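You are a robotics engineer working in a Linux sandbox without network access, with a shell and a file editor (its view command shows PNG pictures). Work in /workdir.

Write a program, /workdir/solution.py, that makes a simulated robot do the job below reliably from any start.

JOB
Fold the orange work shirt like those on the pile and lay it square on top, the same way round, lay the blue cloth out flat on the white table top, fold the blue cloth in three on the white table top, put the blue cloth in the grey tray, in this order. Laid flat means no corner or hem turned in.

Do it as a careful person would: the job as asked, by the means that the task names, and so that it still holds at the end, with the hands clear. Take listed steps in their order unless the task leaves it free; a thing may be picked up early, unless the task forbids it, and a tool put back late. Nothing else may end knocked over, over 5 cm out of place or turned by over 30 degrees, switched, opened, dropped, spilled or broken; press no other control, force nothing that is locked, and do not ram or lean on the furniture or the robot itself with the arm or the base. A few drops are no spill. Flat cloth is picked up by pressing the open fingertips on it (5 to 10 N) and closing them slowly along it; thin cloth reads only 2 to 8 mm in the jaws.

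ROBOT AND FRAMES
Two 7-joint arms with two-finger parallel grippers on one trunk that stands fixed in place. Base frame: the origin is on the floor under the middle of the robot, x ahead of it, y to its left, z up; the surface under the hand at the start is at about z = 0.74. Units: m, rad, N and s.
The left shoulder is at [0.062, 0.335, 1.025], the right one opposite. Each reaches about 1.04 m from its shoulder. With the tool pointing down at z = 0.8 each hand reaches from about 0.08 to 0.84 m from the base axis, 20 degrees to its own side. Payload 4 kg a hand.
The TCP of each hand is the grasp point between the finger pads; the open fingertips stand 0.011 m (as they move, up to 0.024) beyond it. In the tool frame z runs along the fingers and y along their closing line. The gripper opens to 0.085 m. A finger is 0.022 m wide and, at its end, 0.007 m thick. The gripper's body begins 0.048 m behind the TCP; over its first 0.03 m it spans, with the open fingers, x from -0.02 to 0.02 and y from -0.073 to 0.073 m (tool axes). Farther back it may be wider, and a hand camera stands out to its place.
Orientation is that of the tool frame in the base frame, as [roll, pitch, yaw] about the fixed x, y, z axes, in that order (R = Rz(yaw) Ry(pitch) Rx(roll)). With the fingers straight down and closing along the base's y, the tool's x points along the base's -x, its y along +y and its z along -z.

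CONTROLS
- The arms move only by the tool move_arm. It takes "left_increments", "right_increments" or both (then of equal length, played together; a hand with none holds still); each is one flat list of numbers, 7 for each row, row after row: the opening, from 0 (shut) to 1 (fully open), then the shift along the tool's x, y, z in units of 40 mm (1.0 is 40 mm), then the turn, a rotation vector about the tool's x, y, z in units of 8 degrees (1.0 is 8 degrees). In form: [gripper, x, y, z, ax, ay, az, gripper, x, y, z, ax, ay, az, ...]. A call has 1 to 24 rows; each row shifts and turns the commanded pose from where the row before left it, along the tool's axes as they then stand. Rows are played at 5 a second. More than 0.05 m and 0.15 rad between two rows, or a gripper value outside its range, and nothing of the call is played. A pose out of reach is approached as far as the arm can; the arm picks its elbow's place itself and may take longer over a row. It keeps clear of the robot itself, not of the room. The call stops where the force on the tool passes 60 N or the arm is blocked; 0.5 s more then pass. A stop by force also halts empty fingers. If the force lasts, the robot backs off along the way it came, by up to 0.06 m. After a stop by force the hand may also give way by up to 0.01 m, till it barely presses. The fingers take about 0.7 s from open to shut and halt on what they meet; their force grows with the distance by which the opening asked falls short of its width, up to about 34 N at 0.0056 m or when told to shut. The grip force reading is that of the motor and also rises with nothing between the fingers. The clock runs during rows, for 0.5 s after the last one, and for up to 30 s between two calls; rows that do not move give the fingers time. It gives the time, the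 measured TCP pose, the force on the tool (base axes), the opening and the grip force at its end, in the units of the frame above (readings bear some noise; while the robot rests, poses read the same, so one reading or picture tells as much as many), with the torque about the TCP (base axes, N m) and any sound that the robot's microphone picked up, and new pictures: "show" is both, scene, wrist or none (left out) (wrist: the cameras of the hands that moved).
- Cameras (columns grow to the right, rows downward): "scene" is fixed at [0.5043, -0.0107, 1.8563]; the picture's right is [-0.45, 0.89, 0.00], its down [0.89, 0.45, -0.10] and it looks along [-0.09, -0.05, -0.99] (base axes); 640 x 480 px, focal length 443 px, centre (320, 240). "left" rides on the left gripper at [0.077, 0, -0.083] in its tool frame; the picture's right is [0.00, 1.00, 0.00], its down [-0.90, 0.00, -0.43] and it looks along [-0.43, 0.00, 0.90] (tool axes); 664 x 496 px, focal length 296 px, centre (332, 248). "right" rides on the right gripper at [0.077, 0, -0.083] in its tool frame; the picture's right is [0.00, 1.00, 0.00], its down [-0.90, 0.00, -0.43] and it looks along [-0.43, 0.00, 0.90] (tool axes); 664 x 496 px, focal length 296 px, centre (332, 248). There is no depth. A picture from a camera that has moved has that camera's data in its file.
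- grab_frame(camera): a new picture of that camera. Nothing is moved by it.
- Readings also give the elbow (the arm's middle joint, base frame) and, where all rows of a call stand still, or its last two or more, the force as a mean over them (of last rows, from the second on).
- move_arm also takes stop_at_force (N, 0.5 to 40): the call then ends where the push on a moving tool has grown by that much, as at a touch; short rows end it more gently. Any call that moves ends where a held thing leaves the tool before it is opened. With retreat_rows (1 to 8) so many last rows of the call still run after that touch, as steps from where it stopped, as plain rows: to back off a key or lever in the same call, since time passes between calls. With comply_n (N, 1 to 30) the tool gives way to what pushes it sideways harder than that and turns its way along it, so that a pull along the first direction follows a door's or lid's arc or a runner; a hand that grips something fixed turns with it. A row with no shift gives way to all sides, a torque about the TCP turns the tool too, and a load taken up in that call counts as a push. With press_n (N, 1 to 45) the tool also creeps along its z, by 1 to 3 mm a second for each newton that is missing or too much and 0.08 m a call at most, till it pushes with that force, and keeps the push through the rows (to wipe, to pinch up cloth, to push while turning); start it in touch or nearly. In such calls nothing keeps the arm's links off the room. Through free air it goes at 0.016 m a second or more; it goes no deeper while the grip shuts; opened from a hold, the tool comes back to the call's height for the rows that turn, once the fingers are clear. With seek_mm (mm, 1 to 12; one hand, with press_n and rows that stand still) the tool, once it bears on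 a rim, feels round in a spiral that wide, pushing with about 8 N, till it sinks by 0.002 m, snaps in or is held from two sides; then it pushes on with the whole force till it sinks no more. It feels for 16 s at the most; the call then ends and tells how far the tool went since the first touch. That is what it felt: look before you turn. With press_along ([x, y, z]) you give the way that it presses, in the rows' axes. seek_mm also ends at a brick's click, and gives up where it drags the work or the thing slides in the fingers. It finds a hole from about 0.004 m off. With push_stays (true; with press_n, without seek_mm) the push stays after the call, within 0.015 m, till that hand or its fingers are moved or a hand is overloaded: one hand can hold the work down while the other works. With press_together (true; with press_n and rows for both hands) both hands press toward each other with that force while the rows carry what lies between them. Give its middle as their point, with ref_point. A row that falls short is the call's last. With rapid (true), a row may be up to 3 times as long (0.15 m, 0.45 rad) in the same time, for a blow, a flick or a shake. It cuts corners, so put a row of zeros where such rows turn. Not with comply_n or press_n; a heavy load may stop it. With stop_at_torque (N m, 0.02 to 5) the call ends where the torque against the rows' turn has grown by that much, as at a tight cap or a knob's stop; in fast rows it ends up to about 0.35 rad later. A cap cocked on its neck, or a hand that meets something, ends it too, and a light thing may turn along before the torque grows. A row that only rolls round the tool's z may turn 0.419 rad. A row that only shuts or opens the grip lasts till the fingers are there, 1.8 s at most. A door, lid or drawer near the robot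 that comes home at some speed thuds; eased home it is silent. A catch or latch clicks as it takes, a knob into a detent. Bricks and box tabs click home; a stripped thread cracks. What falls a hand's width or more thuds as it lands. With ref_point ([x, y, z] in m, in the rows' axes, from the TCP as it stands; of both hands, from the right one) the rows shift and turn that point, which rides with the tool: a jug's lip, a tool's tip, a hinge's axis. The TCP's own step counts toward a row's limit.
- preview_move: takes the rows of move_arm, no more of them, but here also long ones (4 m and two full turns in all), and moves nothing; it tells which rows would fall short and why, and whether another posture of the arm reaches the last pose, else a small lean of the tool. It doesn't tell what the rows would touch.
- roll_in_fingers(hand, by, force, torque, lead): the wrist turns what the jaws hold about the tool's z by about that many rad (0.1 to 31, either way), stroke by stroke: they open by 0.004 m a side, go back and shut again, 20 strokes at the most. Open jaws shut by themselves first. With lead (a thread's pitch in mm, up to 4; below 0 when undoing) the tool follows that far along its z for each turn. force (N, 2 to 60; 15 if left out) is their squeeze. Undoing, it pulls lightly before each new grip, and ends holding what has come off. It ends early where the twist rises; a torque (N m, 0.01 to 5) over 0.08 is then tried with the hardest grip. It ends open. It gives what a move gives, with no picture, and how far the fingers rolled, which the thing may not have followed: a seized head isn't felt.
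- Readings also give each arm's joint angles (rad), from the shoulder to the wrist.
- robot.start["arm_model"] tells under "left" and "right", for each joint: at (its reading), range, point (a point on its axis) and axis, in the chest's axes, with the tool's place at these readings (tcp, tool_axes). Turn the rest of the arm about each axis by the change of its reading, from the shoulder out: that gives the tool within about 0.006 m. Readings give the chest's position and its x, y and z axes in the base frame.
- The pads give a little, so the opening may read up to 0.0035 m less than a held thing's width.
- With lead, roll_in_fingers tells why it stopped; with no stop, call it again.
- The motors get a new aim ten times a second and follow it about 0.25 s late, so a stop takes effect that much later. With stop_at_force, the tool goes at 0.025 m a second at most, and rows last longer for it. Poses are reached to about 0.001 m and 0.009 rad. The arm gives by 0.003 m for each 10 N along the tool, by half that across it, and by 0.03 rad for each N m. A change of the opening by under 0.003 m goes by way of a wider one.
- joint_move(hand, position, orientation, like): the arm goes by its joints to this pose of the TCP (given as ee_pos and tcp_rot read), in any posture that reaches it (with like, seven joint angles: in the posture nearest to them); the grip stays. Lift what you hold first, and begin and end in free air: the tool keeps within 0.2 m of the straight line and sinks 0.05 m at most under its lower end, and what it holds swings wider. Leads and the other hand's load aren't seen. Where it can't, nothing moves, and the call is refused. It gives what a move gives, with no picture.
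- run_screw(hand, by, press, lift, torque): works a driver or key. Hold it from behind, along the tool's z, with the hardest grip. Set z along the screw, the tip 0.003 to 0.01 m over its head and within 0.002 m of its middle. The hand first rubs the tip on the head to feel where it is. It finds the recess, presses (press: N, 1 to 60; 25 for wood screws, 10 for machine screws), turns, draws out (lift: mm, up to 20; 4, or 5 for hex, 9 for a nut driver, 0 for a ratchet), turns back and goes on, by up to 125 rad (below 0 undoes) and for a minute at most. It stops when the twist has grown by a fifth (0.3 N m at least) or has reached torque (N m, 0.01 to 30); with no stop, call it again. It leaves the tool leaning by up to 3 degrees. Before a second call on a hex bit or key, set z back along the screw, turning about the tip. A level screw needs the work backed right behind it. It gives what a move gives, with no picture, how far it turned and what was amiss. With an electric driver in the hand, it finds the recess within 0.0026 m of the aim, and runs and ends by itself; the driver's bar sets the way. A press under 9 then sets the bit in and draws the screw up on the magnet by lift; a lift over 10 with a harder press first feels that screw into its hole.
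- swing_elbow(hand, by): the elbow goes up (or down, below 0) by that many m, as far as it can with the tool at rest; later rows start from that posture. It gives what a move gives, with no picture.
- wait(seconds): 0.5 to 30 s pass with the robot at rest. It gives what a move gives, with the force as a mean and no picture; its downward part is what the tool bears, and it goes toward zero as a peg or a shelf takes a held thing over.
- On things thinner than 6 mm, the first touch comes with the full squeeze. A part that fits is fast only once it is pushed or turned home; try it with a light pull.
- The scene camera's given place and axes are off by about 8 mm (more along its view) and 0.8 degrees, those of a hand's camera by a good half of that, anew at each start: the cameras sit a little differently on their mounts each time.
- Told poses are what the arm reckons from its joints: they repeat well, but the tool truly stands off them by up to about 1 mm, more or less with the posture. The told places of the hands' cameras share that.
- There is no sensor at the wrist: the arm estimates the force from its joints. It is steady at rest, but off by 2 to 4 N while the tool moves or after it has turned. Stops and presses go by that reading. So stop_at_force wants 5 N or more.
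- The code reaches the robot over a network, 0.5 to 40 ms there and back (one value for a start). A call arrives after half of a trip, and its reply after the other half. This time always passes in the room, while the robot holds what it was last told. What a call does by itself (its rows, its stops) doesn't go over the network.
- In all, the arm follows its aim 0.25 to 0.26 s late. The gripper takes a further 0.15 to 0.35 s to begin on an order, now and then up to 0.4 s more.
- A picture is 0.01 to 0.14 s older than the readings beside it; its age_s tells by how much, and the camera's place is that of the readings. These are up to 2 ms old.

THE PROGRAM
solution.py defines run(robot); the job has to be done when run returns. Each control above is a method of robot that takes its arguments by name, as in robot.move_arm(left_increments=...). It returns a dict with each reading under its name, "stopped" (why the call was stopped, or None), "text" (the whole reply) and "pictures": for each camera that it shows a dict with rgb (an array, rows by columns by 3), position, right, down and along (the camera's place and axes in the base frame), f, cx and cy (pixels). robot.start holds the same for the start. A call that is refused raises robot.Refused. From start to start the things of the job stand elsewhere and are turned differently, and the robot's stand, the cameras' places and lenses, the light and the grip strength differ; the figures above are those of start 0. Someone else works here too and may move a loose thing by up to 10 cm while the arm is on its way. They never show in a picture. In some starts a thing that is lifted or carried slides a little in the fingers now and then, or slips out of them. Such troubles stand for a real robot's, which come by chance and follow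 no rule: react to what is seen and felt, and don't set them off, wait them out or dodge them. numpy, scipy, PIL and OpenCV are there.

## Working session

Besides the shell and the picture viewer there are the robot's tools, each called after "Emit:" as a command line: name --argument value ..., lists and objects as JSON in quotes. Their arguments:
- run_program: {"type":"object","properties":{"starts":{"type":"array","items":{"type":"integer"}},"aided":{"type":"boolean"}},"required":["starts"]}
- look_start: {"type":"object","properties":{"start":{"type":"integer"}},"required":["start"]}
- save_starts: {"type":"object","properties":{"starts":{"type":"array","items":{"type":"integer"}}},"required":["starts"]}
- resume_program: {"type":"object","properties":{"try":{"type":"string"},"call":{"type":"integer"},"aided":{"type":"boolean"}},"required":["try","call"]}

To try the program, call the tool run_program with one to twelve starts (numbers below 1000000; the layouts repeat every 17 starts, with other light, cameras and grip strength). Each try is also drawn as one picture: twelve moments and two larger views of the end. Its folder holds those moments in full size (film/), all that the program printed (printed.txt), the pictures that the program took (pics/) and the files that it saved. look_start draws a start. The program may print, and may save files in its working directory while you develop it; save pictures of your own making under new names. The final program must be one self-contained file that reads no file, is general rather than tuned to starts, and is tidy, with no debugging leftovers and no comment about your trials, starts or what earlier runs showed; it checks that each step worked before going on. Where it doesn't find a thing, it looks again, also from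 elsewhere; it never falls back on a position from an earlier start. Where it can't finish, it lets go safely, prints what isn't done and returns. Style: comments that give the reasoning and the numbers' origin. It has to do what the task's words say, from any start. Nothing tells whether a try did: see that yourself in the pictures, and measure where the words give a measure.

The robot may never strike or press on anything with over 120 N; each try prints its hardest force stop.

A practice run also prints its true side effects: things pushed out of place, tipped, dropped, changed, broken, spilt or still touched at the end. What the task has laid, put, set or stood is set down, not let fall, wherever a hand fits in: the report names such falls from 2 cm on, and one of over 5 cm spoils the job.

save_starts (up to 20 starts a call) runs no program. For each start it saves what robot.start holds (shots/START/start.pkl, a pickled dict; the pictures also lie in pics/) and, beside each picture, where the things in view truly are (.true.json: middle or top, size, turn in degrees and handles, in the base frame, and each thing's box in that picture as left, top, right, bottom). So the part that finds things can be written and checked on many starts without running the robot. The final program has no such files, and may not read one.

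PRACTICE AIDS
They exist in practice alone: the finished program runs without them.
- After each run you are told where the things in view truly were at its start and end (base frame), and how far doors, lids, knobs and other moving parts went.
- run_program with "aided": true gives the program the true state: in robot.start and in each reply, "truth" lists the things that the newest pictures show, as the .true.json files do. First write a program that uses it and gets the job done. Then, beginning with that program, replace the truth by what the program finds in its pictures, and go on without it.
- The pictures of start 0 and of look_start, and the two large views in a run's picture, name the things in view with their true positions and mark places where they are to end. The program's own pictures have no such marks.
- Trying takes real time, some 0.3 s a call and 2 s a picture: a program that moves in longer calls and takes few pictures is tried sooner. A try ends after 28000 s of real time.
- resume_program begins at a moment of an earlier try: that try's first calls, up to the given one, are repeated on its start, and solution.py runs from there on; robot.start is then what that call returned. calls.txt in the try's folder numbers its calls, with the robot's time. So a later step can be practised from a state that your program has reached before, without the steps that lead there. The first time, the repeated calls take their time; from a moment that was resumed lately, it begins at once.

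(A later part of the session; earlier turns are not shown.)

```bash
cd /workdir; cat src/m4_cloth.py
```

```text
# ---------------------------------------------------------------- the blue cloth

SIDE = 0.26                     # of the square cloth, measured in the pictures
DIAGONAL = SIDE * np.sqrt(2)
NIP = 0.42                      # opening for a pinch of one layer, which then rises in a single ridge
WAD = 0.9                       # only a pinch of nearly its whole width takes all layers of the folded cloth
WAD_GAP = 0.0047                # six thicknesses in the jaws read more than this, four less
FINGER_IN = 0.024               # from a corner, so that both shut fingertips stand on the cloth
HEM_IN = 0.01                   # half a finger's width: such a pinch runs out at the hem and leaves no pucker
TAUT = 0.004                    # each hand moves out by this, a pull of about 5 N, so that a held line does not sag
ONE_RIDGE = (EMPTY, 0.0033)     # two thicknesses in the jaws; more is a bunch


def look_at_cloth(arms, xy):
    """The cloth's patch, seen whole from above; if it is not at xy, look along the table."""
    for spot in (xy, (0.45, 0.25), (0.5, -0.15), (0.7, 0.2), (0.7, -0.2)):
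        for again in range(2):
            view = View(arms.look(LEFT if spot[1] > 0 else RIGHT, (spot[0] - 0.04, spot[1]), 0.42))
            patch = find_cloth(view)
            if patch is None:
                break
            cells = spread_of(patch)
            middle = (cells.min(0) + cells.max(0)) / 2
            whole = view.seen[cv2.dilate(patch.astype(np.uint8), disc(0.004)) > 0].all()
            if again or whole and np.linalg.norm(middle - spot[:2]) < 0.15:
                return Cloth(patch)
            spot = middle - (0.03, 0)
    raise Trouble('the blue cloth is not to be seen')


class Cloth:
    """What the cloth's patch tells of how it lies."""

    def __init__(self, patch):
        self.cells, self.outline = spread_of(patch), outline_of(patch)
        self.middle = point(self.cells.mean(0))
        self.share = len(self.cells) * CELL ** 2 / SIDE ** 2
        self.corners = [corner for corner in find_corners(self.outline) if corner.doubt < 3]
        line = self.outline.astype(np.float32)
        middle, self.size, angle = cv2.minAreaRect(line)
        self.place = Place(middle, wrap(np.radians(angle), QUARTER))
        # A ridge that runs out to a hem draws the hem in there.
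        hull = cv2.convexHull(line)
        self.dent = max(cv2.pointPolygonTest(hull, (float(x), float(y)), True) for x, y in line[::3])
        # How far the outline falls short of the enclosing rectangle's worst corner, and which that is.
        tips = [point(xy) for xy in cv2.boxPoints((middle, self.size, angle))]
        self.missing, self.worst = max(((((self.outline - tip[:2]) @ unit(self.place.origin - tip)[:2]).min(), tip)
                                        for tip in tips), key=lambda item: item[0])

    def is_flat(self, slack=1.0):
        """The size and shape of the square, within what the camera's errors and the weave's give allow."""
        return (min(self.size) > 0.97 * SIDE and np.ptp(self.size) < 0.008 * slack
                and self.missing < 0.011 * slack and self.dent < 0.006 * slack)

    def hems(self):
        """The pairs of corners that a long straight edge joins; first the surest hems that lie abreast of the robot."""
        pairs = []
        for first, second in itertools.permutations(self.corners, 2):
            edge = second.tip - first.tip
            length = np.linalg.norm(edge)
            if 0.8 < length / SIDE < 1.08 and min(first.after @ edge, -second.before @ edge) > 0.92 * length:
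                doubt = first.doubt + second.doubt + abs(length - SIDE) / 0.01 + 3 * abs(edge[0]) / length
                pairs.append((doubt, first, second))
        return [pair[1:] for pair in sorted(pairs, key=lambda pair: pair[0])]

    def extent(self, place):
        local = place.local(self.cells)
        return np.percentile(local, 0.5, axis=0), np.percentile(local, 99.5, axis=0)


def take(arms, spots, opening, toward=None, gaps=(EMPTY, JAW)):
    """Pinch the cloth at each spot. A hand whose jaws do not read between `gaps` undoes that and tries again."""
    amiss = toward or dict.fromkeys(spots, 0 * Z)
    for count, wider in enumerate((0.0, 0.06, -0.04, 0.12)):
        arms.pinch({hand: spots[hand] for hand in amiss}, min(1.0, opening + wider), amiss)
        amiss = {hand: way for hand, way in amiss.items() if not gaps[0] < arms.gap(hand) < gaps[1]}
        if not amiss or count == 3 and arms.holds(spots):
            return
        arms.smooth(amiss, min(1.0, opening + wider))
    raise Trouble('the fingers get no hold of the cloth')


def beyond(tray, points):
    """How far points lie outside the tray's outline."""
    return (np.abs(tray.local(points)) - np.array(TRAY_SIZE) / 2).max(-1)


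class Bench:
    """The free part of the table between the pile and the tray, with the place where the cloth is folded."""

    def __init__(self, pile, tray):
        self.tray = tray
        self.near, self.right = pile.at(PILE_NEAR)[0], pile.origin[1] + PILE_HALF
        left = min(tray.at(a * TRAY_SIZE[0] / 2, b * TRAY_SIZE[1] / 2)[1] for a in (1, -1) for b in (1, -1))
        # However the cloth is turned, its corners then stay 0.05 off the tray and 0.08 off the table's edge.
        self.middle = point((self.near + DIAGONAL / 2 + 0.08, np.clip(left - DIAGONAL / 2 - 0.05, -0.17, -0.06)))

    def suits(self, cloth):
        """Whether both hands reach the flat cloth with little lean, and it lies clear of all else."""
        reach = [np.linalg.norm((cloth.place.at(along, side * (SIDE / 2 - HEM_IN)) - SHOULDER[hand])[:2])
                 for hand, side in ((LEFT, 1), (RIGHT, -1)) for along in (-SIDE / 2, SIDE / 4)]
        near, right = cloth.outline.min(0)
        return (0.27 < min(reach) and max(reach) < 0.76 and near > self.near + 0.02 and right > self.right + 0.03
                and beyond(self.tray, cloth.outline).min() > 0.02)

    def trespass(self, path):
        """How far a fingertip's path strays toward the table's edge, the pile or the tray, or out of
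        reach; and the hand that reaches it better."""
        reach, hand = min((np.linalg.norm(path - SHOULDER[hand][:2], axis=1).max(), hand) for hand in SHOULDER)
        faults = (reach - 0.8, self.near + 0.04 - path[:, 0].min(), self.right + 0.1 - path[:, 1].min(),
                  0.06 - beyond(self.tray, path).min())
        return np.maximum(faults, 0).sum(), hand

    def strokes(self, start, trail):
        """The strokes from a Place that stay on the bench, each as (price, length, last Place, hand, way points).

        A stroke sets out straight, so that the cloth is only ever pulled, then bends and runs straight
        again. The cloth swings in behind like a trailer of length `trail`.
        """
        step, radius = 0.025, 1.3 * trail
        for lead, arc, tail in itertools.product((0.025, 0.075), np.arange(-0.275, 0.28, step), np.arange(0.05, 0.45, step)):
            run = np.arange(0, lead + abs(arc) + tail, step)
            course = start.yaw + np.sign(arc) * np.clip(run - lead, 0, abs(arc)) / radius
            path = start.origin[:2] + step * np.cumsum(np.c_[np.cos(course), np.sin(course)] * (run > 0)[:, None], axis=0)
            # The start may lie in a bad place; it is the way out of there that counts.
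            fault, hand = self.trespass(path[2:])
            if fault < 0.015:
                lie = np.array(list(itertools.accumulate(course, lambda old, new: old + step / trail * np.sin(new - old))))
                # The hand turns with the cloth, about the middle of the wrist's range.
                yaws = bearing(self.middle - SHOULDER[hand]) + lie - (lie[0] + lie[-1]) / 2
                price = 10 * fault + 0.1 * abs(arc) + 0.2 * (0.075 - lead)
                yield price, run[-1], Place(path[-1], lie[-1]), hand, list(zip(path, yaws))

    def misfit(self, finger):
        """How far a cloth that trails from a fingertip at this Place is from lying square in the middle."""
        return (np.linalg.norm(finger.at(FINGER_IN - DIAGONAL / 2) - self.middle)
                + 0.03 * abs(wrap(finger.yaw - QUARTER / 2, QUARTER)))

    def choose_wipe(self, cloth, spent, may_back):
        """The stroke that does the most good, as (whether it only makes room, hand, way points); or None.

        A corner at `spent` has just been drawn in vain. All costs are in m of misplacement.
        """
        # A heap follows any bend. An open square turns about a point 0.23 behind its corner, and
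        # it wrinkles on a tighter one.
        heap = cloth.share < 0.6
        trail = 0.07 if heap else 0.23
        choices = []
        for corner in cloth.corners:
            start = Place(corner.tip + FINGER_IN * corner.inward, bearing(-corner.inward))
            along, across = start.local(cloth.outline).T
            # A stroke takes out the slack along its diagonal, and best that next to its corner.
            slack = DIAGONAL - np.ptp(along)
            short = DIAGONAL / 2 - (cloth.middle - corner.tip) @ corner.inward
            # While much is hidden, the pull from a corner whose hems already lie straight runs through all of it.
            gain = (2 * slack + 3 * short + 2 * corner.straight * (cloth.share < 0.85) - 0.2 * max(corner.doubt - 2, 0)
                    - 0.3 * (spent is not None and np.linalg.norm(start.origin[:2] - spent) < 0.06))
            # What is turned under unrolls at half the stroke's pace; a pleat needs less.
            least = 0.05 + 1.5 * slack
            choices += [(price + 3 * max(least - length, 0) + self.misfit(end) - gain, False, hand, way)
                        for price, length, end, hand, way in self.strokes(start, trail)]
            if may_back and not heap and slack > 0.02:
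                # Where there is no room for that, the cloth is first drawn back by its other side.
                back = Place(start.at(along[np.abs(across) < 0.01].min() + 0.03), start.yaw + np.pi)
                behind = back.local(start.origin)[0]
                for price, _, end, hand, way in self.strokes(back, trail):
                    later = np.array([end.at(behind - share * least) for share in (0, 0.5, 1)])
                    price += 5 * self.trespass(later[:, :2])[0] + self.misfit(Place(later[-1], end.yaw + np.pi))
                    choices.append((price + 0.15 - gain, True, hand, way))
        return min(choices, key=lambda choice: choice[0])[1:] if choices else None


def hang_by_point(arms, cloth, bench):
    """Lift the cloth by its outermost point and trail it onto the bench: it then shows other corners."""
    edge = point(cloth.outline[np.argmax(np.linalg.norm(cloth.outline - cloth.middle[:2], axis=1))])
    way = unit(edge - cloth.middle)
    tip, end = edge - 0.035 * way, bench.middle + 0.14 * way
    hand = min(SHOULDER, key=lambda hand: max(np.linalg.norm(spot - SHOULDER[hand]) for spot in (tip, end)))
    rot = tool(easy_yaw(hand, bearing(way), (tip, 0), (end, 0)))
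    arms.stand_aside(other(hand))
    take(arms, {hand: (tip, within_reach(hand, tip, rot, level=True))}, NIP)
    arms.move({hand: [pose(hand, tip + DIAGONAL * Z, rot), pose(hand, end + DIAGONAL * (Z - 0.7 * way), rot),
                      pose(hand, end + 0.006 * Z, rot)]}, step=0.03)
    arms.smooth({hand: 0 * Z}, NIP)


def ways_round(start, end, ends):
    """For hands that carry a line at `ends` along it, shut across it: their yaws from the line's.

    Each hand is turned the way round that suits its wrist on the whole way, but never both with the
    camera toward the other: they would touch.
    """
    by = wrap(end.yaw - start.yaw)

    def strain(hand, yaw):
        return max(abs(wrap(start.yaw + yaw - bearing(start.at(ends[hand]) - SHOULDER[hand])) + swing) for swing in (
            0, by - wrap(bearing(end.at(ends[hand]) - SHOULDER[hand]) - bearing(start.at(ends[hand]) - SHOULDER[hand]))))

    return min(({LEFT: left, RIGHT: right} for left, right in ((0, np.pi), (0, 0), (np.pi, np.pi))),
               key=lambda yaws: max(strain(hand, yaw) for hand, yaw in yaws.items()))


def hang_by_hem(arms, hem, bench):
    """Lift the cloth by both ends of a hem, so that all that is turned in falls open, and lay it down again."""
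    first, second = hem
    # The outline runs anticlockwise, so the cloth lies to the left of the way from the first corner to the second.
    line = Place((first.tip + second.tip) / 2, bearing(second.tip - first.tip))
    half = np.linalg.norm(second.tip - first.tip) / 2 - 0.03
    side = min((1, -1), key=lambda side: np.linalg.norm(line.at(side * half) - SHOULDER[LEFT])
               + np.linalg.norm(line.at(-side * half) - SHOULDER[RIGHT]))
    ends = {LEFT: side * half, RIGHT: -side * half}
    goal = Place(bench.middle + side * SIDE / 2 * X, side * QUARTER)
    by = wrap(goal.yaw - line.yaw)
    yaws = {hand: easy_yaw(hand, line.yaw + QUARTER, (line.at(along), 0), (goal.at(along), by)) - line.yaw
            for hand, along in ends.items()}

    def grip(hand, place, across, height):
        tip = place.at(ends[hand], across, height)
        return tip, within_reach(hand, tip, tool(place.yaw + yaws[hand]), level=True)

    def inward(place):
        return {hand: -np.sign(along) * place.along for hand, along in ends.items()}

    take(arms, {hand: grip(hand, line, HEM_IN, 0) for hand in ends}, NIP, inward(line), ONE_RIDGE)
    ends = {hand: along - np.sign(along) * (NIP * JAW / 2 - TAUT) for hand, along in ends.items()}
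    turning = [(Place(line.origin + s * (goal.origin - line.origin), line.yaw + s * by), 0.1 + s * 0.22, SIDE + 0.04)
               for s in (0, 0.33, 0.67, 1)]
    # Lowered straight, the free hem would curl under. So it is dragged a little all the way down.
    laying = [(goal, *at) for at in ((0.32, 0.255), (0.24, 0.225), (0.14, 0.16), (0.06, 0.07), (HEM_IN, 0.008))]
    arms.move({hand: [(*grip(hand, *at), None) for at in turning + laying] for hand in ends}, step=0.03)
    arms.smooth(inward(goal), NIP)


def spread_cloth(arms, xy, bench, idle):
    """Draw the cloth over the table by its corners until it lies flat where it can be folded.

    That takes out crumples, pleats and large flaps, but hardly unrolls a narrow hem that is turned in.
    So after two idle strokes the cloth is hung up by a hem instead.
    """
    best, spent, backed, hung = None, None, False, 0
    for count in range(30):
        cloth = look_at_cloth(arms, xy)
        flat = cloth.is_flat(1.0 if count < 10 else 1.4)
        if flat and bench.suits(cloth):
            return cloth
        if best is None:
            best = cloth
        elif flat or cloth.share > best.share + 0.05 or cloth.share > 0.95 and cloth.missing < best.missing - 0.004:
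            best, idle = cloth, 0
        elif not backed:
            idle += 1
        in_tray = beyond(bench.tray, cloth.middle) < 0
        hems = [] if in_tray else cloth.hems()
        stroke = None
        if idle < (2 if hems else 4) and not in_tray:
            stroke = bench.choose_wipe(cloth, spent if idle and not backed else None, not backed)
        backed = False
        try:
            if stroke:
                backed, hand, way = stroke
                spent = way[-1][0]
                xy = spent + DIAGONAL / 2 * unit(way[-2][0] - spent)
                arms.stand_aside(other(hand))
                arms.wipe(hand, way)
            else:
                best, idle, xy = None, 0, bench.middle
                if hems:
                    # A folded edge can pass for a hem, so another one is taken each time.
                    hung += 1
                    hang_by_hem(arms, hems[(hung - 1) % len(hems)], bench)
                else:
                    hang_by_point(arms, cloth, bench)
        except Trouble as trouble:
            print('Trying again:', trouble)
            arms.let_go()
    raise Trouble('the cloth would not lie flat')


def fold_in_three(arms, cloth):
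    """Pinch up the line a third in from the far hem and carry it to the near hem: the middle third turns
    over on the near one, and the far third comes to lie on top of both."""
    place = cloth.place
    low, high = cloth.extent(place)
    third = (high[0] - low[0]) / 3
    crease = low[0] + third
    across = {LEFT: high[1] - HEM_IN, RIGHT: low[1] + HEM_IN}

    def grip(hand, along, height, taut=0.0):
        tip = place.at(along, across[hand] + np.sign(across[hand]) * taut, height)
        return tip, within_reach(hand, tip, tool(place.yaw + (QUARTER if hand == LEFT else -QUARTER)), level=True)

    take(arms, {hand: grip(hand, high[0] - third, 0) for hand in across}, NIP, dict.fromkeys(across, -place.along), ONE_RIDGE)
    ways = {}
    for hand in across:
        # The cloth is stiff enough to shove the near third along, so the middle third is kept straight: the
        # fingers rise and go round the crease on a full arc. That draws the near hem in by about 0.007.
        radius = place.local(arms.tip(hand))[0] - crease
        arc = [(crease + radius * np.cos(angle), radius * np.sin(angle), TAUT) for angle in (0.85, 1.3, 1.75, 2.3)]
        way = [(crease + 1.04 * radius, 0.5 * radius)] + arc + [(crease - radius + 0.007, 0.014, TAUT)]
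        ways[hand] = [(*grip(hand, *at), None) for at in way]
    arms.move(ways, step=0.02)
    # Opened under pressure, the near finger lays the ridge over onto the near hem. Any wider, it would
    # draw out the lowest layer.
    arms.smooth(dict.fromkeys(across, place.along), 0.22)


def as_strip(cloth):
    """The Place along a cloth that is folded in three, pointing to the left; or None."""
    # The layers of a fold never lie exactly on each other: allow as much as for a garment.
    if abs(min(cloth.size) - SIDE / 3) > 0.028 or abs(max(cloth.size) - SIDE) > 0.028:
        return None
    low, high = cloth.extent(cloth.place)
    lengthwise = high[0] - low[0] > high[1] - low[1]
    return Place(cloth.place.origin, wrap(cloth.place.yaw + lengthwise * QUARTER, np.pi) + QUARTER)


def look_at_tray(arms, guess):
    """The tray's Place, seen from above; if it is not near the guess, look around."""
    for shift in ((0, 0), (-0.1, -0.1), (0.1, -0.1), (0, 0.15), (0, -0.3)):
        xy = guess.origin[:2] + shift
        tray, score = find_tray([arms.look(LEFT, xy - (0.05, 0), 0.45)], xy, 0.2)
        if score > TRAY_SHOWS and np.linalg.norm(tray.origin[:2] - xy) > 0.08:
            tray, score = find_tray([arms.look(LEFT, tray.origin[:2] - (0.05, 0), 0.45)], tray.origin, 0.15)
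        if score > TRAY_SHOWS:
            return tray
    raise Trouble('the tray is not to be seen')


def slide_tray(arms, tray, goal):
    """Draw the tray to the goal by the middle of a long wall, and see where it then stands."""
    for _ in range(3):
        wall = min((tray.across * side * (TRAY_SIZE[1] / 2 - 0.002) for side in (1, -1)),
                   key=lambda wall: np.linalg.norm(tray.origin + wall - SHOULDER[LEFT] - 0.2 * X))
        start, end = tray.origin + wall + 0.019 * Z, goal + wall + 0.019 * Z
        rot = within_reach(LEFT, start, tool(easy_yaw(LEFT, tray.yaw, (start, 0), (end, 0))))
        arms.stand_aside(RIGHT)
        arms.move({LEFT: [arms.raised(LEFT), (start + 0.08 * Z, rot, 0.45), (start + 0.03 * Z, rot, 0.45)]})
        # A finger that comes down on the rim ends this move, and the tray is looked at again.
        if not arms.attempt({LEFT: [(start, rot, 0.45)]}, 0.01, stop_at_force=10):
            arms.move({LEFT: [(start, rot, 0.0)] * 2})
            if arms.holds([LEFT]):
                arms.move({LEFT: [(end, rot, 0.0)]}, 0.02)
            arms.release([LEFT], 0.35)
        tray = look_at_tray(arms, Place(arms.tip(LEFT) - wall, tray.yaw))
        if np.linalg.norm(tray.origin - goal) < 0.02:
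            return tray
    raise Trouble('the tray would not slide')


GRIP = SIDE / 2 - 0.035         # the folded cloth is held this far from its middle
ENDS = {LEFT: GRIP, RIGHT: -GRIP}


def facing(tray):
    """The tray's Place, pointing away from the end that the right hand reaches more easily."""
    return Place(tray.origin, wrap(tray.yaw - 1.05, np.pi) + 1.05)


def loading_spot(tray, cloth, bench):
    """The nearest place for the tray at which both hands reach into it all but upright."""
    def cost(shift):
        moved = facing(Place(tray.origin[:2] + shift, tray.yaw))
        # A lean along the tray does no harm, and 0.3 rad of it brings the wrist 0.1 nearer.
        reach = max(min(np.linalg.norm((moved.at(along + lean) - SHOULDER[hand])[:2]) for lean in (-0.1, 0, 0.1))
                    for hand, along in ENDS.items())
        room = min(beyond(Place(tray.origin[:2] + share * shift, tray.yaw), cloth.outline).min() for share in (0.5, 1))
        near = moved.origin[0] - np.abs([moved.along[0], moved.across[0]]) @ TRAY_SIZE / 2
        return np.linalg.norm(shift) + 10 * np.maximum([reach - 0.705, 0.02 - room, bench.near - near], 0).sum()

    shifts = map(np.array, itertools.product(np.arange(-10, 5) * 0.025, np.arange(-14, 1) * 0.025))
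    return point(tray.origin[:2] + min(shifts, key=cost))


def put_in_tray(arms, strip, tray):
    """Gather both ends of the folded cloth, carry it level, and smooth the ends out again in the tray."""
    tray = facing(tray)
    by = wrap(tray.yaw - strip.yaw)
    yaws = ways_round(strip, tray, ENDS)

    def grip(hand, place, height=0.0):
        tip = place.at(ENDS[hand], 0, height)
        return tip, within_reach(hand, tip, tool(place.yaw + yaws[hand]), level=True)

    def carry(way, step):
        arms.move({hand: [(*grip(hand, *at), None) for at in way] for hand in ENDS}, step)
        if not arms.holds(ENDS):
            raise Trouble('the cloth slipped from the fingers')

    take(arms, {hand: grip(hand, strip) for hand in ENDS}, WAD, gaps=(WAD_GAP, JAW))
    between = [Place(strip.origin + s * (tray.origin - strip.origin), strip.yaw + s * by) for s in (0.25, 0.5, 0.75, 1)]
    carry([(strip, 0.09)] + [(place, 0.12) for place in between], 0.035)
    # Hands and cloth hide much of the tray from here, so only a much better fit elsewhere is believed.
    pictures = [arms.picture(hand) for hand in ENDS]
    seen, score = find_tray(pictures, tray.origin, 0.13)
    if score > find_tray(pictures, tray.origin, 0.015)[1] + 0.04:
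        tray = Place(seen.origin, tray.yaw + wrap(seen.yaw - tray.yaw, np.pi))
        carry([(tray, 0.12)], 0.035)
    carry([(tray, 0.014)], 0.02)
    arms.smooth(dict.fromkeys(ENDS, 0 * Z), WAD)


def load_tray(arms, cloth, bench):
    """Put the folded cloth in the tray. One that stands out of the right hand's reach is drawn near, and then put back."""
    tray = home = look_at_tray(arms, bench.tray)
    spot = loading_spot(home, cloth, bench)
    drawn = np.linalg.norm(spot - home.origin) > 0.01
    try:
        if drawn:
            tray = slide_tray(arms, tray, spot)
            cloth = look_at_cloth(arms, cloth.middle)
        for _ in range(3):
            if as_strip(cloth) is None:
                raise Trouble('the cloth has come unfolded')
            put_in_tray(arms, as_strip(cloth), tray)
            cloth = look_at_cloth(arms, tray.origin)
            tray = look_at_tray(arms, tray)
            if as_strip(cloth) is not None and beyond(tray, cloth.outline).max() < 0:
                return
        raise Trouble('the cloth hangs over the rim of the tray')
    finally:
        if drawn:
            arms.let_go()
            bench.tray = slide_tray(arms, look_at_tray(arms, tray), home.origin)


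def do_cloth(arms, pile):
    picture = arms.look(LEFT, (0.45, 0.24), 0.52)
    patch = find_cloth(View(picture))
    xy = spread_of(patch).mean(0) if patch is not None else (0.45, 0.1)
    bench = Bench(pile, look_at_tray(arms, find_tray([picture], (0.6, 0.3), 0.4)[0]))
    for again in range(3):
        cloth = spread_cloth(arms, xy, bench, 2 if again else 0)
        xy = cloth.middle
        try:
            fold_in_three(arms, cloth)
            cloth = look_at_cloth(arms, xy)
            if as_strip(cloth) is None:
                raise Trouble('the fold is askew')
            return load_tray(arms, cloth, bench)
        except Trouble as trouble:
            print('Trying again:', trouble)
            arms.let_go()
    raise Trouble('three tries have failed')


def run(robot):
    arms = Arms(robot)
    # Start from a known posture, with the cameras looking a little ahead over the table.
    rot = tool(0, CAMERA_TILT + 0.2)
    for hand, y in ((LEFT, 0.27), (RIGHT, -0.47)):
        arms.unwind(hand, point((0.42, y), 0.55) - rot @ CAMERA, rot)
    left_over = 'the shirt is not folded on its pile, and the cloth is not begun'
    try:
        pile = do_shirt(arms)
        left_over = 'the cloth is not folded in the tray'
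        do_cloth(arms, pile)
    except (Trouble, robot.Refused) as trouble:
        arms.let_go()
        print(f'Not done: {left_over} ({trouble}).')
```

```bash
cd /workdir; cat src/dev.py; cat src/sig.py; cat src/v3.py; cat src/x17.py; cat sh.sh brief.sh lg.sh mk.sh; ls runs | tail -8
```

```text
# ================= development wrapper (not part of the final program)
import json as _json, time as _time, traceback as _tb, functools as _ft
_LOG = []; _A = {}
def log(*a):
    _LOG.append(' '.join(str(x) for x in a)); open('log.txt', 'w').write('\n'.join(_LOG) + '\n')
def _fmt(v):
    if isinstance(v, Place): return f'P({v.origin[0]:.3f},{v.origin[1]:.3f},{np.degrees(v.yaw):.1f})'
    if isinstance(v, Corner): return f'C({v.tip[0]:.3f},{v.tip[1]:.3f},{v.doubt:.1f})'
    if isinstance(v, (Arms, View)): return '.'
    if isinstance(v, Cloth): return f'Cloth({_fmt(v.place)} sh {v.share:.3f} size {v.size[0]:.3f} {v.size[1]:.3f} dent {v.dent:.3f} miss {v.missing:.3f} {[round(float(c.doubt),1) for c in v.corners]} {v.is_flat()})'
    if isinstance(v, dict): return '.' if 'rgb' in v else '{' + ','.join(f'{str(k)[:2]}:{_fmt(x)}' for k, x in v.items()) + '}'
    if isinstance(v, np.ndarray): return '.' if v.size > 4 else str(np.round(v, 3).tolist())
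    if isinstance(v, (list, tuple)): return '(' + ','.join(_fmt(x) for x in v[:5]) + ')'
    if isinstance(v, (float, np.floating)): return f'{v:.3f}'
    return str(v)
def _trace(f):
    @_ft.wraps(f)
    def g(*a, **k):
        r = f(*a, **k)
        log(f"[{_A['arms'].now['time']:.0f}s c{_A['calls']}] {f.__name__}", _fmt([x for x in a if not isinstance(x, (Arms, Cloth, Bench, list))]), '->', _fmt(r))
        return r
    return g
def _truth(t):
    out = []
    for x in t or []:
        if x['name'] == 'orange work shirt': out.append(f"SHIRT own{[c[:2] for c in x['own_corners']]} neck{x['neck'][:2]} ext{[c[:2] for c in x['corners']]} top{x['top_z']}")
        if x['name'] == 'blue cloth' and _A.get('cloth'): out.append(f"CLOTH own{[c[:2] if c[2] < 0.7435 else c for c in x['own_corners']]} top{x['top_z']} open{x['lies_open']}")
        if x['name'].startswith('folded'): out.append(f"slab{x['centre'][:2]}{x['yaw']}")
        if x['name'] == 'grey tray' and _A.get('cloth'): out.append(f"tray{x['centre'][:2]}{x['yaw']}" if _A.get('tray') != x['centre'] else ''); _A['tray'] = x['centre']
    return ' '.join(o for o in out if not (_A.get('cloth') and o.startswith(('SHIRT', 'slab')))).replace(', ', ',')
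class _Spy:
    def __init__(self, robot): self._r = robot; self.start = robot.start; self.Refused = robot.Refused
    def __getattr__(self, name):
        def f(**k):
            _A['calls'] += 1
            r = getattr(self._r, name)(**k)
            if 'right_joint angles' in r:
                open('joints.txt', 'a').write(f"c{_A['calls']} {name} {r['time']:.0f} L{np.round(r['left_joint angles'], 1).tolist()} R{np.round(r['right_joint angles'], 1).tolist()} {np.round(r['left_ee_pos'], 2).tolist()} {np.round(r['right_ee_pos'], 2).tolist()}\n")
            if name == 'grab_frame':
                p = r['pictures'][k['camera']]; n = _A['pics'] = _A.get('pics', 0) + 1
                cv2.imwrite(f'v{n:02d}.png', p['rgb'][:, :, ::-1])
                _json.dump({a: np.asarray(v).tolist() for a, v in p.items() if a != 'rgb'}, open(f'v{n:02d}.json', 'w'))
                log(f'  v{n:02d}', k['camera'][0], _truth(r.get('truth')))
            elif r.get('stopped') or 'out of reach' in r.get('text', ''):
                log(f"  !c{_A['calls']}", [l[:110] for l in r['text'].split('\n') if 'out of reach' in l or l.startswith('stopped in')], np.round(r['left_ee_pos'], 3), np.round(r['right_ee_pos'], 3))
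            return r
        return f
_init = Arms.__init__
def _init2(self, robot): _init(self, robot); _A['arms'] = self
Arms.__init__ = _init2
_stroke = Arms.stroke
def _stroke2(self, toward, first, last, force):
    t = self.now['time']; n = _A['calls']; _stroke(self, toward, first, last, force)
    if _A['calls'] == n + 1:
        log(f"  stroke {first:.2f}>{last:.2f}", ' '.join(f"{h[0]}{np.round(self.tip(h), 3).tolist()} gap {self.gap(h) * 1000:.1f}" for h in toward), f"{self.now['time'] - t:.1f}s")
Arms.stroke = _stroke2
_holds = Arms.holds
def _holds2(self, hands):
    if min(self.tip(h)[2] for h in hands) > 0.8: log('  holds', [round(self.gap(h) * 1000, 1) for h in hands])
    return _holds(self, hands)
Arms.holds = _holds2
_wipe = Arms.wipe
def _wipe2(self, hand, way):
    _wipe(self, hand, way); log(f"[{self.now['time']:.0f}s c{_A['calls']}] wipe {hand[0]}", [np.round(w[0][:2], 2).tolist() for w in way[:-1:4] + way[-1:]])
Arms.wipe = _wipe2
for _n in TRACED if 'TRACED' in globals() else ('survey locate clear_the_front push_pile find_fold_edge lay_on_pile fold_side overhang look_at_cloth hang_by_point hang_by_hem fold_in_three ways_round find_tray loading_spot slide_tray put_in_tray').split():
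    if _n in globals(): globals()[_n] = _trace(globals()[_n])
_do_cloth = do_cloth
def do_cloth(*a):
    _A['cloth'] = True
    return _do_cloth(*a)
_run = run
def run(robot):
    _A['calls'] = 0; t0 = _time.time()
    if 'variant' in globals(): variant(robot)
    try:
        (globals().get('experiment') or _run)(_Spy(robot))
    except Exception:
        log(_tb.format_exc()); print('CRASH', _tb.format_exc()[-300:])
    log('real', round(_time.time() - t0))
SIG = {0: [0.5412, 0.049, 0.4751, -0.4094], 1: [0.5127, 0.3127, 0.5097, -0.1885], 2: [0.5111, 0.1844, 0.4312, -0.1593], 3: [0.5355, 0.0922, 0.5214, -0.3476], 4: [0.4528, 0.0824, 0.4852, -0.2441], 5: [0.4939, 0.2262, 0.4856, -0.244], 6: [0.3751, 0.0305, 0.4635, -0.4227], 7: [0.5325, 0.1089, 0.4486, -0.3064], 8: [0.5274, 0.1306, 0.4683, -0.275], 9: [0.4431, 0.1234, 0.5502, -0.4046], 10: [0.5297, 0.1236, 0.4554, -0.2965], 11: [0.5209, 0.1538, 0.4851, -0.2453], 12: [0.4478, 0.1044, 0.4483, -0.308], 13: [0.3745, 0.0338, 0.4434, -0.3145], 14: [0.5136, 0.3597, 0.5335, -0.1026], 15: [0.5, 0.2113, 0.4352, -0.1478], 16: [0.5413, 0.0481, 0.5522, -0.4656]}
def layout(robot):
    v = np.array(robot.start["left_ee_pos"][:2] + robot.start["right_ee_pos"][:2])
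    return min(SIG, key=lambda k: np.abs(v - SIG[k]).sum())
HEM = {0: 0.278, 1: 0.278, 2: 0.228, 3: 0.278, 4: 0.278, 5: 0.228, 6: 0.278, 7: 0.278, 8: 0.228, 9: 0.278, 10: 0.228, 11: 0.228, 12: 0.228, 13: 0.228, 14: 0.228, 15: 0.328, 16: 0.228}
CY = {**dict.fromkeys((0,6,7,13,16), -.35), **dict.fromkeys((3,4,8,9,12), -.3), **dict.fromkeys((2,10,11), -.25), **dict.fromkeys((5,15), -.2), **dict.fromkeys((1,14), -.15)}
def do_shirt(arms):
    # development only: heap the shirt out of the way
    cy = CY[layout(arms.robot)]
    take(arms, {RIGHT: (point((0.6, cy + 0.03)), tool())}, 0.7, {RIGHT: Y})
    arms.move({RIGHT: [pose(RIGHT, point((0.65, cy - 0.1), 0.42), tool()), pose(RIGHT, point((0.78, cy - 0.55), 0.3), tool()), pose(RIGHT, point((0.78, cy - 0.55), 0.12), tool())]}, step=0.049)
    arms.release([RIGHT], 0.6)
    arms.move({RIGHT: [arms.raised(RIGHT, 0.25), arms.aside(RIGHT)]})
    return Place((HEM[layout(arms.robot)] + 0.005, cy - 0.436), 0.0)
def peek(arms, pile, tag):
    r = arms.robot._r.grab_frame(camera='scene')
    for x in r.get('truth') or []:
        if x['name'] == 'orange work shirt':
            c = np.array(x['own_corners']); l = pile.local(c)
            log('   ', tag, ' '.join(f"({l[i,0]*1000:.0f},{l[i,1]*1000:.0f},{(c[i,2]-TABLE-PILE_HEIGHT)*1000:.0f})" for i in range(4)), 'ext', (pile.local(np.array(x['corners']))*1000).round().astype(int).tolist(), 'neck', (pile.local(np.array(x['neck']))*1000).round(), 'top', round(1000*(x['top_z']-TABLE-PILE_HEIGHT)), [round(arms.gap(h)*1000,1) for h in (LEFT, RIGHT)])
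def stereo(arms, pile):
    for dy in (0.08, -0.08):
        arms.look(RIGHT, pile.at(0.11, dy), 0.42)

_fs, _pf, _tal = fold_side, pat_flat, take_all_layers
def fold_side(arms, shirt, pile, side):
    peek(arms, pile, 'before'); _fs(arms, shirt, pile, side); peek(arms, pile, 'FOLDED')
def pat_flat(arms, pile):
    _pf(arms, pile); stereo(arms, pile); peek(arms, pile, 'PATTED'); raise KeyError('end')
_mv = Arms.move
def _mv2(self, ways, step=0.045):
    _mv(self, ways, step)
    if step in (0.02, 0.03) and len(ways) == 2: log('  moved', round(self.tip(RIGHT)[2] - TABLE - PILE_HEIGHT, 3), [round(self.gap(h) * 1000, 1) for h in ways])
Arms.move = _mv2
#!/bin/bash
for d in runs/$1_*; do echo == $d; sed -n '/lay_on_pile/,$p' $d/log.txt | grep -v "^  v\|locate\|File\|^    [a-z(_]*(\|\^\|Trace\|^$\|fold_side\|holds\|raise\|pile = \|KeyError" | cut -c1-${2:-170}; done
#!/bin/bash
# brief.sh RUN: short logs of all its starts
for d in /workdir/runs/$1_*; do echo "== $(basename $d)"; ./lg.sh $d/log.txt 400 | grep -v "find_tray\|^  v[0-9]* [lr] *$\|ways_round\|locate\|holds" | awk '/^  v[0-9]+ /{t=$0; sub(/^  v[0-9]+ [lr] /,"",t); sub(/ *tray.*/,"",t); sub(/ *$/,"",t); if(t==last)next; last=t} {print}' | sed -e 's/look_at_cloth ([^)]*) -> //; s/CLOTH own//; s/ -> None//' | cut -c1-${2:-150}; done
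#!/bin/bash
sed -e "s/\"left joints allow[^\"]*\"//; s/\"right joints allow[^\"]*\"//; s/hand out of reach, approached as far as the arm can//; s/(1 is at the shoulder)//" "$1" | cut -c1-${2:-200}
mk(){ (cat src/$1.py; echo "MODE=$2") > tmp/x.py; ./build.sh tmp/x.py; }
mk2 () 
{ 
    ( cat src/x15.py;
    echo "PILE=$1";
    echo "MODE=dict($2)" ) > tmp/x.py;
    ./build.sh tmp/x.py
}
068_start105
068_start106
068_start108
068_start109
069_start101
069_start103
069_start108
069_start109
```

```bash
cd /workdir; ls runs/065_start100 runs/065_start100/film; ./brief.sh 065 190 | grep -n "fold_in_three\|put_in_tray\|==\|stroke\|top0" | tail -90 | cut -c1-200
```

```text
runs/065_start100:
calls.txt
film
film.png
joints.txt
log.txt
pics
printed.txt
solution.py
v01.json
v01.png
v02.json
v02.png
v03.json
v03.png
v04.json
v04.png
v05.json
v05.png
v06.json
v06.png
v07.json
v07.png
v08.json
v08.png
v09.json
v09.png
v10.json
v10.png
v11.json
v11.png
v12.json
v12.png
v13.json
v13.png
v14.json
v14.png
v15.json
v15.png
v16.json
v16.png
v17.json
v17.png
v18.json
v18.png
v19.json
v19.png
v20.json
v20.png
v21.json
v21.png
v22.json
v22.png

runs/065_start100/film:
00_0s.png
01_24s.png
02_45s.png
03_64s.png
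04_91s.png
05_120s.png
06_138s.png
07_173s.png
08_206s.png
09_249s.png
10_297s.png
11_348s.png
73:  stroke 0.70>0.00 l[0.252, -0.101, 0.786] gap 6.1 r[0.477, -0.106, 0.787] gap 6.1 10.4s
75:  v07 r SHIRT own[[0.29,-0.141],[0.453,-0.399],[0.431,-0.419],[0.4,-0.242]] neck[0.538,-0.147] ext[[0.219,-0.048],[0.211,-0.402],[0.446,-0.451],[0.551,-0.071]] top0.826 slab[0.375,-0.203]-88
77:  stroke 0.70>0.00 l[0.248, -0.317, 0.787] gap 6.5 r[0.471, -0.29, 0.786] gap 8.2 11.1s
79:  v08 r SHIRT own[[0.326,-0.166],[0.461,-0.203],[0.388,-0.191],[0.403,-0.169]] neck[0.538,-0.198] ext[[0.215,-0.066],[0.198,-0.335],[0.534,-0.329],[0.555,-0.118]] top0.837 slab[0.375,-0.203]
83:  v09 r SHIRT own[[0.338,-0.747],[0.472,-0.786],[0.399,-0.772],[0.415,-0.75]] neck[0.551,-0.78] ext[[0.229,-0.644],[0.207,-0.912],[0.543,-0.912],[0.569,-0.702]] top0.836 slab[0.386,-0.778]-8
84:  v10 l [[0.341,0.148,0.748],[0.334,0.053],[0.327,-0.097],[0.5,-0.052]] top0.789 open0.46 tray[0.561,0.213]97.0
87:  v13 r [[0.296,-0.098],[0.421,-0.205],[0.668,-0.146],[0.5,0.054,0.749]] top0.764 open0.89 
90:  v15 r [[0.254,-0.231],[0.378,-0.345],[0.624,-0.279],[0.461,-0.072]] top0.764 open0.9 
93:  v16 r [[0.255,-0.106],[0.439,-0.293],[0.631,-0.117],[0.449,0.076]] top0.745 open1.0 
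96:  v17 r [[0.252,-0.177],[0.439,-0.365],[0.628,-0.181],[0.442,0.006]] top0.746 open1.0 
98:  stroke 0.42>0.00 l[0.379, -0.076, 0.743] gap 1.4 r[0.539, -0.242, 0.743] gap 2.0 3.3s
99:  stroke 0.00>0.22 l[0.265, -0.17, 0.746] gap 18.4 r[0.438, -0.346, 0.745] gap 19.0 2.6s
100:[292s c88] fold_in_three ()
101:  v18 r [[0.26,-0.173],[0.446,-0.351],[0.501,-0.316],[0.331,-0.115]] top0.768 open0.41 
104:  stroke 0.90>0.00 l[0.316, -0.169, 0.744] gap 7.1 r[0.441, -0.309, 0.743] gap 7.5 11.4s
105:  v20 l [[0.546,0.338,0.84],[0.561,0.092,0.837],[0.587,0.078,0.86],[0.564,0.335,0.843]] top0.896 open0.13 
106:  v21 r [[0.546,0.338,0.84],[0.561,0.092,0.837],[0.587,0.079,0.86],[0.564,0.335,0.843]] top0.896 open0.13 
107:  stroke 0.00>0.90 l[0.553, 0.309, 0.738] gap 76.8 r[0.577, 0.12, 0.737] gap 76.8 5.4s
108:[331s c100] put_in_tray (P(0.377,-0.238,131.5),P(0.565,0.215,97.0))
109:  v22 l [[0.501,0.331,0.745],[0.531,0.077,0.746],[0.615,0.076,0.745],[0.603,0.337,0.745]] top0.769 open0.38 
112:== 065_start102
113:  v01 r SHIRT own[[0.278,-0.101],[0.278,-0.599],[0.827,-0.712],[0.827,0.012]] neck[0.959,-0.35] ext[[0.818,0.022],[0.278,-0.101],[0.278,-0.599],[0.818,-0.722]] top0.747
115:  stroke 0.50>0.00 l[0.602, -0.147, 0.75] gap 6.5 9.9s
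116:  stroke 0.50>0.00 r[0.599, -0.545, 0.744] gap 6.0 10.6s
118:  v03 r SHIRT own[[0.796,-0.139],[0.807,-0.592],[0.811,-0.611],[0.835,-0.11]] neck[0.895,-0.352] ext[[0.827,-0.079],[0.687,-0.109],[0.674,-0.595],[0.888,-0.595]] top0.793 slab[0.437,-0.786]-
120:  v04 r SHIRT own[[0.796,-0.139],[0.807,-0.592],[0.811,-0.611],[0.835,-0.11]] neck[0.895,-0.352] ext[[0.827,-0.08],[0.684,-0.109],[0.674,-0.595],[0.888,-0.595]] top0.793 slab[0.426,-0.201]-8
122:  stroke 0.55>0.00 l[0.684, -0.149, 0.75] gap 6.7 11.3s
123:  stroke 0.55>0.00 r[0.682, -0.547, 0.746] gap 8.9 9.3s
125:  v06 r SHIRT own[[0.513,-0.003],[0.524,-0.406],[0.467,-0.446],[0.468,0.032]] neck[0.601,-0.203] ext[[0.495,0.067],[0.244,0.01],[0.27,-0.446],[0.523,-0.467]] top0.801 slab[0.426,-0.201]-88.0
126:  stroke 0.70>0.00 l[0.288, -0.096, 0.786] gap 7.2 r[0.512, -0.097, 0.786] gap 7.6 11.5s
128:  v07 r SHIRT own[[0.528,-0.166],[0.525,-0.392],[0.453,-0.425],[0.444,-0.233]] neck[0.585,-0.145] ext[[0.578,-0.035],[0.246,-0.056],[0.258,-0.401],[0.506,-0.437]] top0.822 slab[0.426,-0.201]
130:  stroke 0.70>0.00 l[0.279, -0.3, 0.786] gap 7.2 r[0.504, -0.29, 0.786] gap 6.7 11.1s
132:  v08 r SHIRT own[[0.525,-0.177],[0.503,-0.198],[0.443,-0.162],[0.44,-0.232]] neck[0.584,-0.186] ext[[0.575,-0.067],[0.247,-0.079],[0.265,-0.341],[0.573,-0.323]] top0.832 slab[0.426,-0.201]-
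137:  v09 r SHIRT own[[0.536,-0.76],[0.513,-0.779],[0.455,-0.742],[0.45,-0.813]] neck[0.597,-0.769] ext[[0.59,-0.651],[0.262,-0.653],[0.271,-0.918],[0.585,-0.906]] top0.832 slab[0.437,-0.777]-89
138:  v10 l [[0.365,0.147,0.747],[0.384,0.054],[0.377,-0.074],[0.553,-0.016]] top0.791 open0.44 tray[0.561,0.265]2.0
141:  v13 r [[0.493,-0.064],[0.623,0.038],[0.711,0.095],[0.545,0.189]] top0.782 open0.53 
144:  v15 r [[0.44,0.147],[0.444,0.09],[0.358,-0.016],[0.609,-0.012]] top0.781 open0.52 
147:  v17 r [[0.698,0.04],[0.571,0.086],[0.502,-0.161],[0.763,-0.207]] top0.775 open0.81 
150:  v18 r [[0.645,-0.062],[0.39,-0.019],[0.338,-0.272],[0.596,-0.32]] top0.748 open0.98 
153:  v19 r [[0.608,-0.006],[0.347,0.041],[0.303,-0.219],[0.561,-0.265]] top0.747 open1.0 
155:  stroke 0.42>0.00 l[0.501, 0.007, 0.743] gap 0.0 r[0.459, -0.23, 0.743] gap 0.0 3.3s
156:  stroke 0.00>0.42 l[0.516, 0.005, 0.742] gap 36.0 r[0.473, -0.232, 0.742] gap 36.0 3.3s
157:  stroke 0.48>0.00 l[0.498, 0.007, 0.745] gap 6.7 r[0.458, -0.229, 0.743] gap 6.7 3.5s
158:  stroke 0.00>0.48 l[0.515, 0.004, 0.741] gap 40.8 r[0.474, -0.233, 0.741] gap 40.8 3.5s
159:  stroke 0.38>0.00 l[0.5, 0.007, 0.743] gap 4.3 r[0.459, -0.23, 0.743] gap 4.3 3.6s
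160:  stroke 0.00>0.38 l[0.514, 0.005, 0.742] gap 32.4 r[0.473, -0.233, 0.742] gap 32.4 3.1s
161:  stroke 0.54>0.00 l[0.495, 0.008, 0.743] gap 3.6 r[0.455, -0.23, 0.743] gap 6.0 3.7s
162:  stroke 0.00>0.22 l[0.36, 0.036, 0.746] gap 18.4 r[0.316, -0.211, 0.744] gap 19.2 2.5s
163:[329s c107] fold_in_three ()
164:  v21 r [[0.416,0.03,0.744],[0.346,0.037],[0.293,-0.213],[0.383,-0.23]] top0.774 open0.34 
167:  stroke 0.90>0.00 l[0.374, -0.001, 0.744] gap 11.2 r[0.343, -0.187, 0.743] gap 12.7 9.5s
168:  v23 l [[0.697,0.258,0.861],[0.689,0.275,0.851],[0.443,0.284,0.819],[0.44,0.246,0.836]] top0.892 open0.14 
169:  v24 r [[0.696,0.258,0.861],[0.688,0.275,0.851],[0.443,0.283,0.818],[0.44,0.246,0.836]] top0.892 open0.14 
170:  stroke 0.00>0.90 l[0.661, 0.265, 0.737] gap 76.8 r[0.469, 0.262, 0.738] gap 76.8 10.9s
171:[368s c118] put_in_tray (P(0.357,-0.094,80.0),P(0.565,0.264,1.0))
172:  v25 l [[0.7,0.239,0.749],[0.69,0.287,0.745],[0.433,0.292,0.748],[0.439,0.207,0.75]] top0.779 open0.31 
175:== 065_start103
176:  v01 r SHIRT own[[0.278,0.099],[0.278,-0.399],[0.827,-0.512],[0.827,0.212]] neck[0.959,-0.15] ext[[0.818,0.222],[0.278,0.099],[0.278,-0.399],[0.818,-0.522]] top0.747 slab[0.437,-0.586]-89.0
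178:  v02 r SHIRT own[[0.278,0.099],[0.278,-0.399],[0.827,-0.512],[0.827,0.212]] neck[0.959,-0.15] ext[[0.818,0.222],[0.278,0.099],[0.278,-0.399],[0.818,-0.522]] top0.747
179:  stroke 0.50>0.00 l[0.601, 0.044, 0.749] gap 3.6 5.3s
180:  stroke 0.50>0.00 r[0.602, -0.354, 0.743] gap 4.1 5.1s
182:  v03 r SHIRT own[[0.801,0.007],[0.786,-0.464],[0.842,-0.476],[0.861,0.025]] neck[0.881,-0.223] ext[[0.904,-0.007],[0.69,0.019],[0.676,-0.474],[0.881,-0.506]] top0.802 slab[0.437,-0.586]-89.
184:  v04 r SHIRT own[[0.8,0.007],[0.786,-0.464],[0.842,-0.476],[0.861,0.025]] neck[0.881,-0.223] ext[[0.904,-0.007],[0.687,0.018],[0.676,-0.474],[0.881,-0.506]] top0.802 slab[0.428,-0.201]-88.0
186:  stroke 0.55>0.00 l[0.694, -0.031, 0.75] gap 7.6 9.5s
187:  stroke 0.55>0.00 r[0.688, -0.428, 0.745] gap 7.1 8.7s
189:  v06 r SHIRT own[[0.53,-0.002],[0.487,-0.405],[0.476,-0.447],[0.487,0.017]] neck[0.604,-0.22] ext[[0.491,0.069],[0.24,0.002],[0.266,-0.451],[0.501,-0.489]] top0.804 slab[0.428,-0.201]-88.0 
190:  stroke 0.70>0.00 l[0.279, -0.109, 0.785] gap 8.0 r[0.504, -0.111, 0.785] gap 8.0 9.3s
192:  v07 r SHIRT own[[0.548,-0.163],[0.509,-0.374],[0.466,-0.422],[0.466,-0.263]] neck[0.597,-0.156] ext[[0.58,-0.049],[0.247,-0.054],[0.258,-0.397],[0.496,-0.454]] top0.813 slab[0.428,-0.201]-
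194:  stroke 0.70>0.00 l[0.293, -0.31, 0.785] gap 8.0 r[0.516, -0.291, 0.785] gap 6.9 12.3s
196:  v08 r SHIRT own[[0.545,-0.168],[0.412,-0.178],[0.444,-0.163],[0.467,-0.267]] neck[0.595,-0.201] ext[[0.576,-0.07],[0.239,-0.086],[0.245,-0.351],[0.578,-0.322]] top0.831 slab[0.428,-0.201]-
200:  v09 r SHIRT own[[0.552,-0.552],[0.42,-0.562],[0.451,-0.547],[0.472,-0.651]] neck[0.602,-0.587] ext[[0.584,-0.455],[0.248,-0.467],[0.25,-0.735],[0.585,-0.708]] top0.831 slab[0.436,-0.583]-8
201:  v10 l [[0.337,0.332],[0.384,0.255],[0.396,0.134],[0.492,0.234,0.787]] top0.794 open0.39 tray[0.58,0.33]-90.0
204:  v13 r [[0.36,-0.015],[0.474,-0.059],[0.708,-0.128],[0.59,0.105]] top0.774 open0.76 
207:  v14 r [[0.3,-0.215],[0.406,-0.275],[0.645,-0.336],[0.533,-0.099]] top0.772 open0.79 
210:  v16 r [[0.349,-0.01],[0.48,-0.234],[0.71,-0.11],[0.578,0.119]] top0.745 open1.0 
212:  stroke 0.42>0.00 l[0.493, 0.059, 0.742] gap 0.0 r[0.614, -0.151, 0.742] gap 0.0 3.4s
213:  stroke 0.00>0.42 l[0.505, 0.066, 0.741] gap 36.4 r[0.627, -0.143, 0.741] gap 36.4 3.3s
214:  stroke 0.48>0.00 l[0.49, 0.059, 0.743] gap 5.2 r[0.609, -0.152, 0.743] gap 2.4 3.5s
215:  stroke 0.00>0.48 l[0.505, 0.067, 0.741] gap 41.2 3.5s
216:  stroke 0.38>0.00 l[0.493, 0.061, 0.743] gap 0.0 3.1s
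217:  stroke 0.00>0.38 l[0.504, 0.067, 0.742] gap 32.8 3.1s
218:  stroke 0.54>0.00 l[0.488, 0.058, 0.743] gap 2.4 3.8s
219:  stroke 0.00>0.22 l[0.363, -0.008, 0.744] gap 19.2 r[0.488, -0.226, 0.745] gap 18.8 2.5s
220:[276s c90] fold_in_three ()
221:  v17 r [[0.35,-0.023],[0.498,-0.235],[0.563,-0.182,0.759],[0.417,0.034,0.759]] top0.764 open0.37 
224:  stroke 0.90>0.00 l[0.404, -0.025, 0.744] gap 12.0 r[0.504, -0.183, 0.745] gap 8.0 10.3s
225:  v19 l [[0.565,0.444,0.835],[0.575,0.209,0.829],[0.594,0.214,0.84],[0.598,0.456,0.863]] top0.892 open0.12 
226:  stroke 0.00>0.90 l[0.579, 0.426, 0.737] gap 77.1 r[0.581, 0.236, 0.739] gap 77.6 5.3s
227:[311s c101] put_in_tray (P(0.454,-0.103,122.0),P(0.579,0.332,90.0))
228:  v21 l [[0.534,0.443,0.745],[0.607,0.209,0.745],[0.643,0.211,0.751],[0.604,0.465,0.754]] top0.77 open0.31 
```

```bash
cd /workdir; cat views.py; python views.py 4 0.2 400 065_start100/v18:0.38:-0.24 065_start100/v22:0.565:0.215 065_start101/v19:0.4:-0.2 065_start101/v23:0.56:0.3 065_start102/v21:0.357:-0.094 065_start102/v25:0.565:0.264 065_start103/v17:0.454:-0.103 065_start103/v21:0.579:0.332; grep -n "fold_in_three\|put_in_tray" -A1 runs/065_start101/log.txt | cut -c1-200; cat runs/065_start100/printed.txt | tail -20
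```

```text
# views.py cols half res file[:x:y] ... : rectified crops round the blue cloth (or round x,y)
import sys,numpy as np,cv2
from tools import *
g={}; exec(open('/workdir/src/m1_arms.py').read()+open('/workdir/src/m2_eyes.py').read(),g)
cols=int(sys.argv[1]); half=float(sys.argv[2]); res=float(sys.argv[3]); ims=[]
for a in sys.argv[4:]:
    p=a.split(':'); r,s,v=p[0].split('/'); f=f'/workdir/runs/{r}_start{s}/{v}.png'; n=int(round(2*half/res))
    try: pic=loadpic(f)
    except Exception: ims.append(np.zeros((n,n,3),'u1')); continue
    if len(p)>2: c=np.array([float(p[1]),float(p[2])])
    else:
        m=g['find_cloth'](g['View'](pic)); cells=g['spread_of'](m) if m is not None else np.array([[.5,0]]); c=(cells.min(0)+cells.max(0))/2
    c=np.round(c,2)
    im=top(pic,c[0]-half,c[0]+half,c[1]-half,c[1]+half,z=float(p[3]) if len(p)>3 else 0.742,res=res); im=cv2.resize(im,(n,n))
    cv2.putText(im,p[0],(30,28),0,0.45,(0,0,255),1); ims.append(im)
while len(ims)%cols: ims.append(np.zeros_like(ims[0]))
cv2.imwrite('/workdir/tmp/m.jpg',np.vstack([np.hstack(ims[i:i+cols]) for i in range(0,len(ims),cols)]),[1,88])
57:[292s c88] fold_in_three () -> None
58-  v18 r CLOTH own[[0.26,-0.173],[0.446,-0.351],[0.501,-0.316],[0.331,-0.115]] top0.768 open0.41 
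--
71:[331s c100] put_in_tray (P(0.377,-0.238,131.5),P(0.565,0.215,97.0)) -> None
72-  v22 l CLOTH own[[0.501,0.331,0.745],[0.531,0.077,0.746],[0.615,0.076,0.745],[0.603,0.337,0.745]] top0.769 open0.38 Traceback (most recent call last):
  File "/workdir/views.py", line 7, in <module>
    p=a.split(':'); r,s,v=p[0].split('/'); f=f'/workdir/runs/{r}_start{s}/{v}.png'; n=int(round(2*half/res))
                    ^^^^^
ValueError: not enough values to unpack (expected 3, got 2)
```

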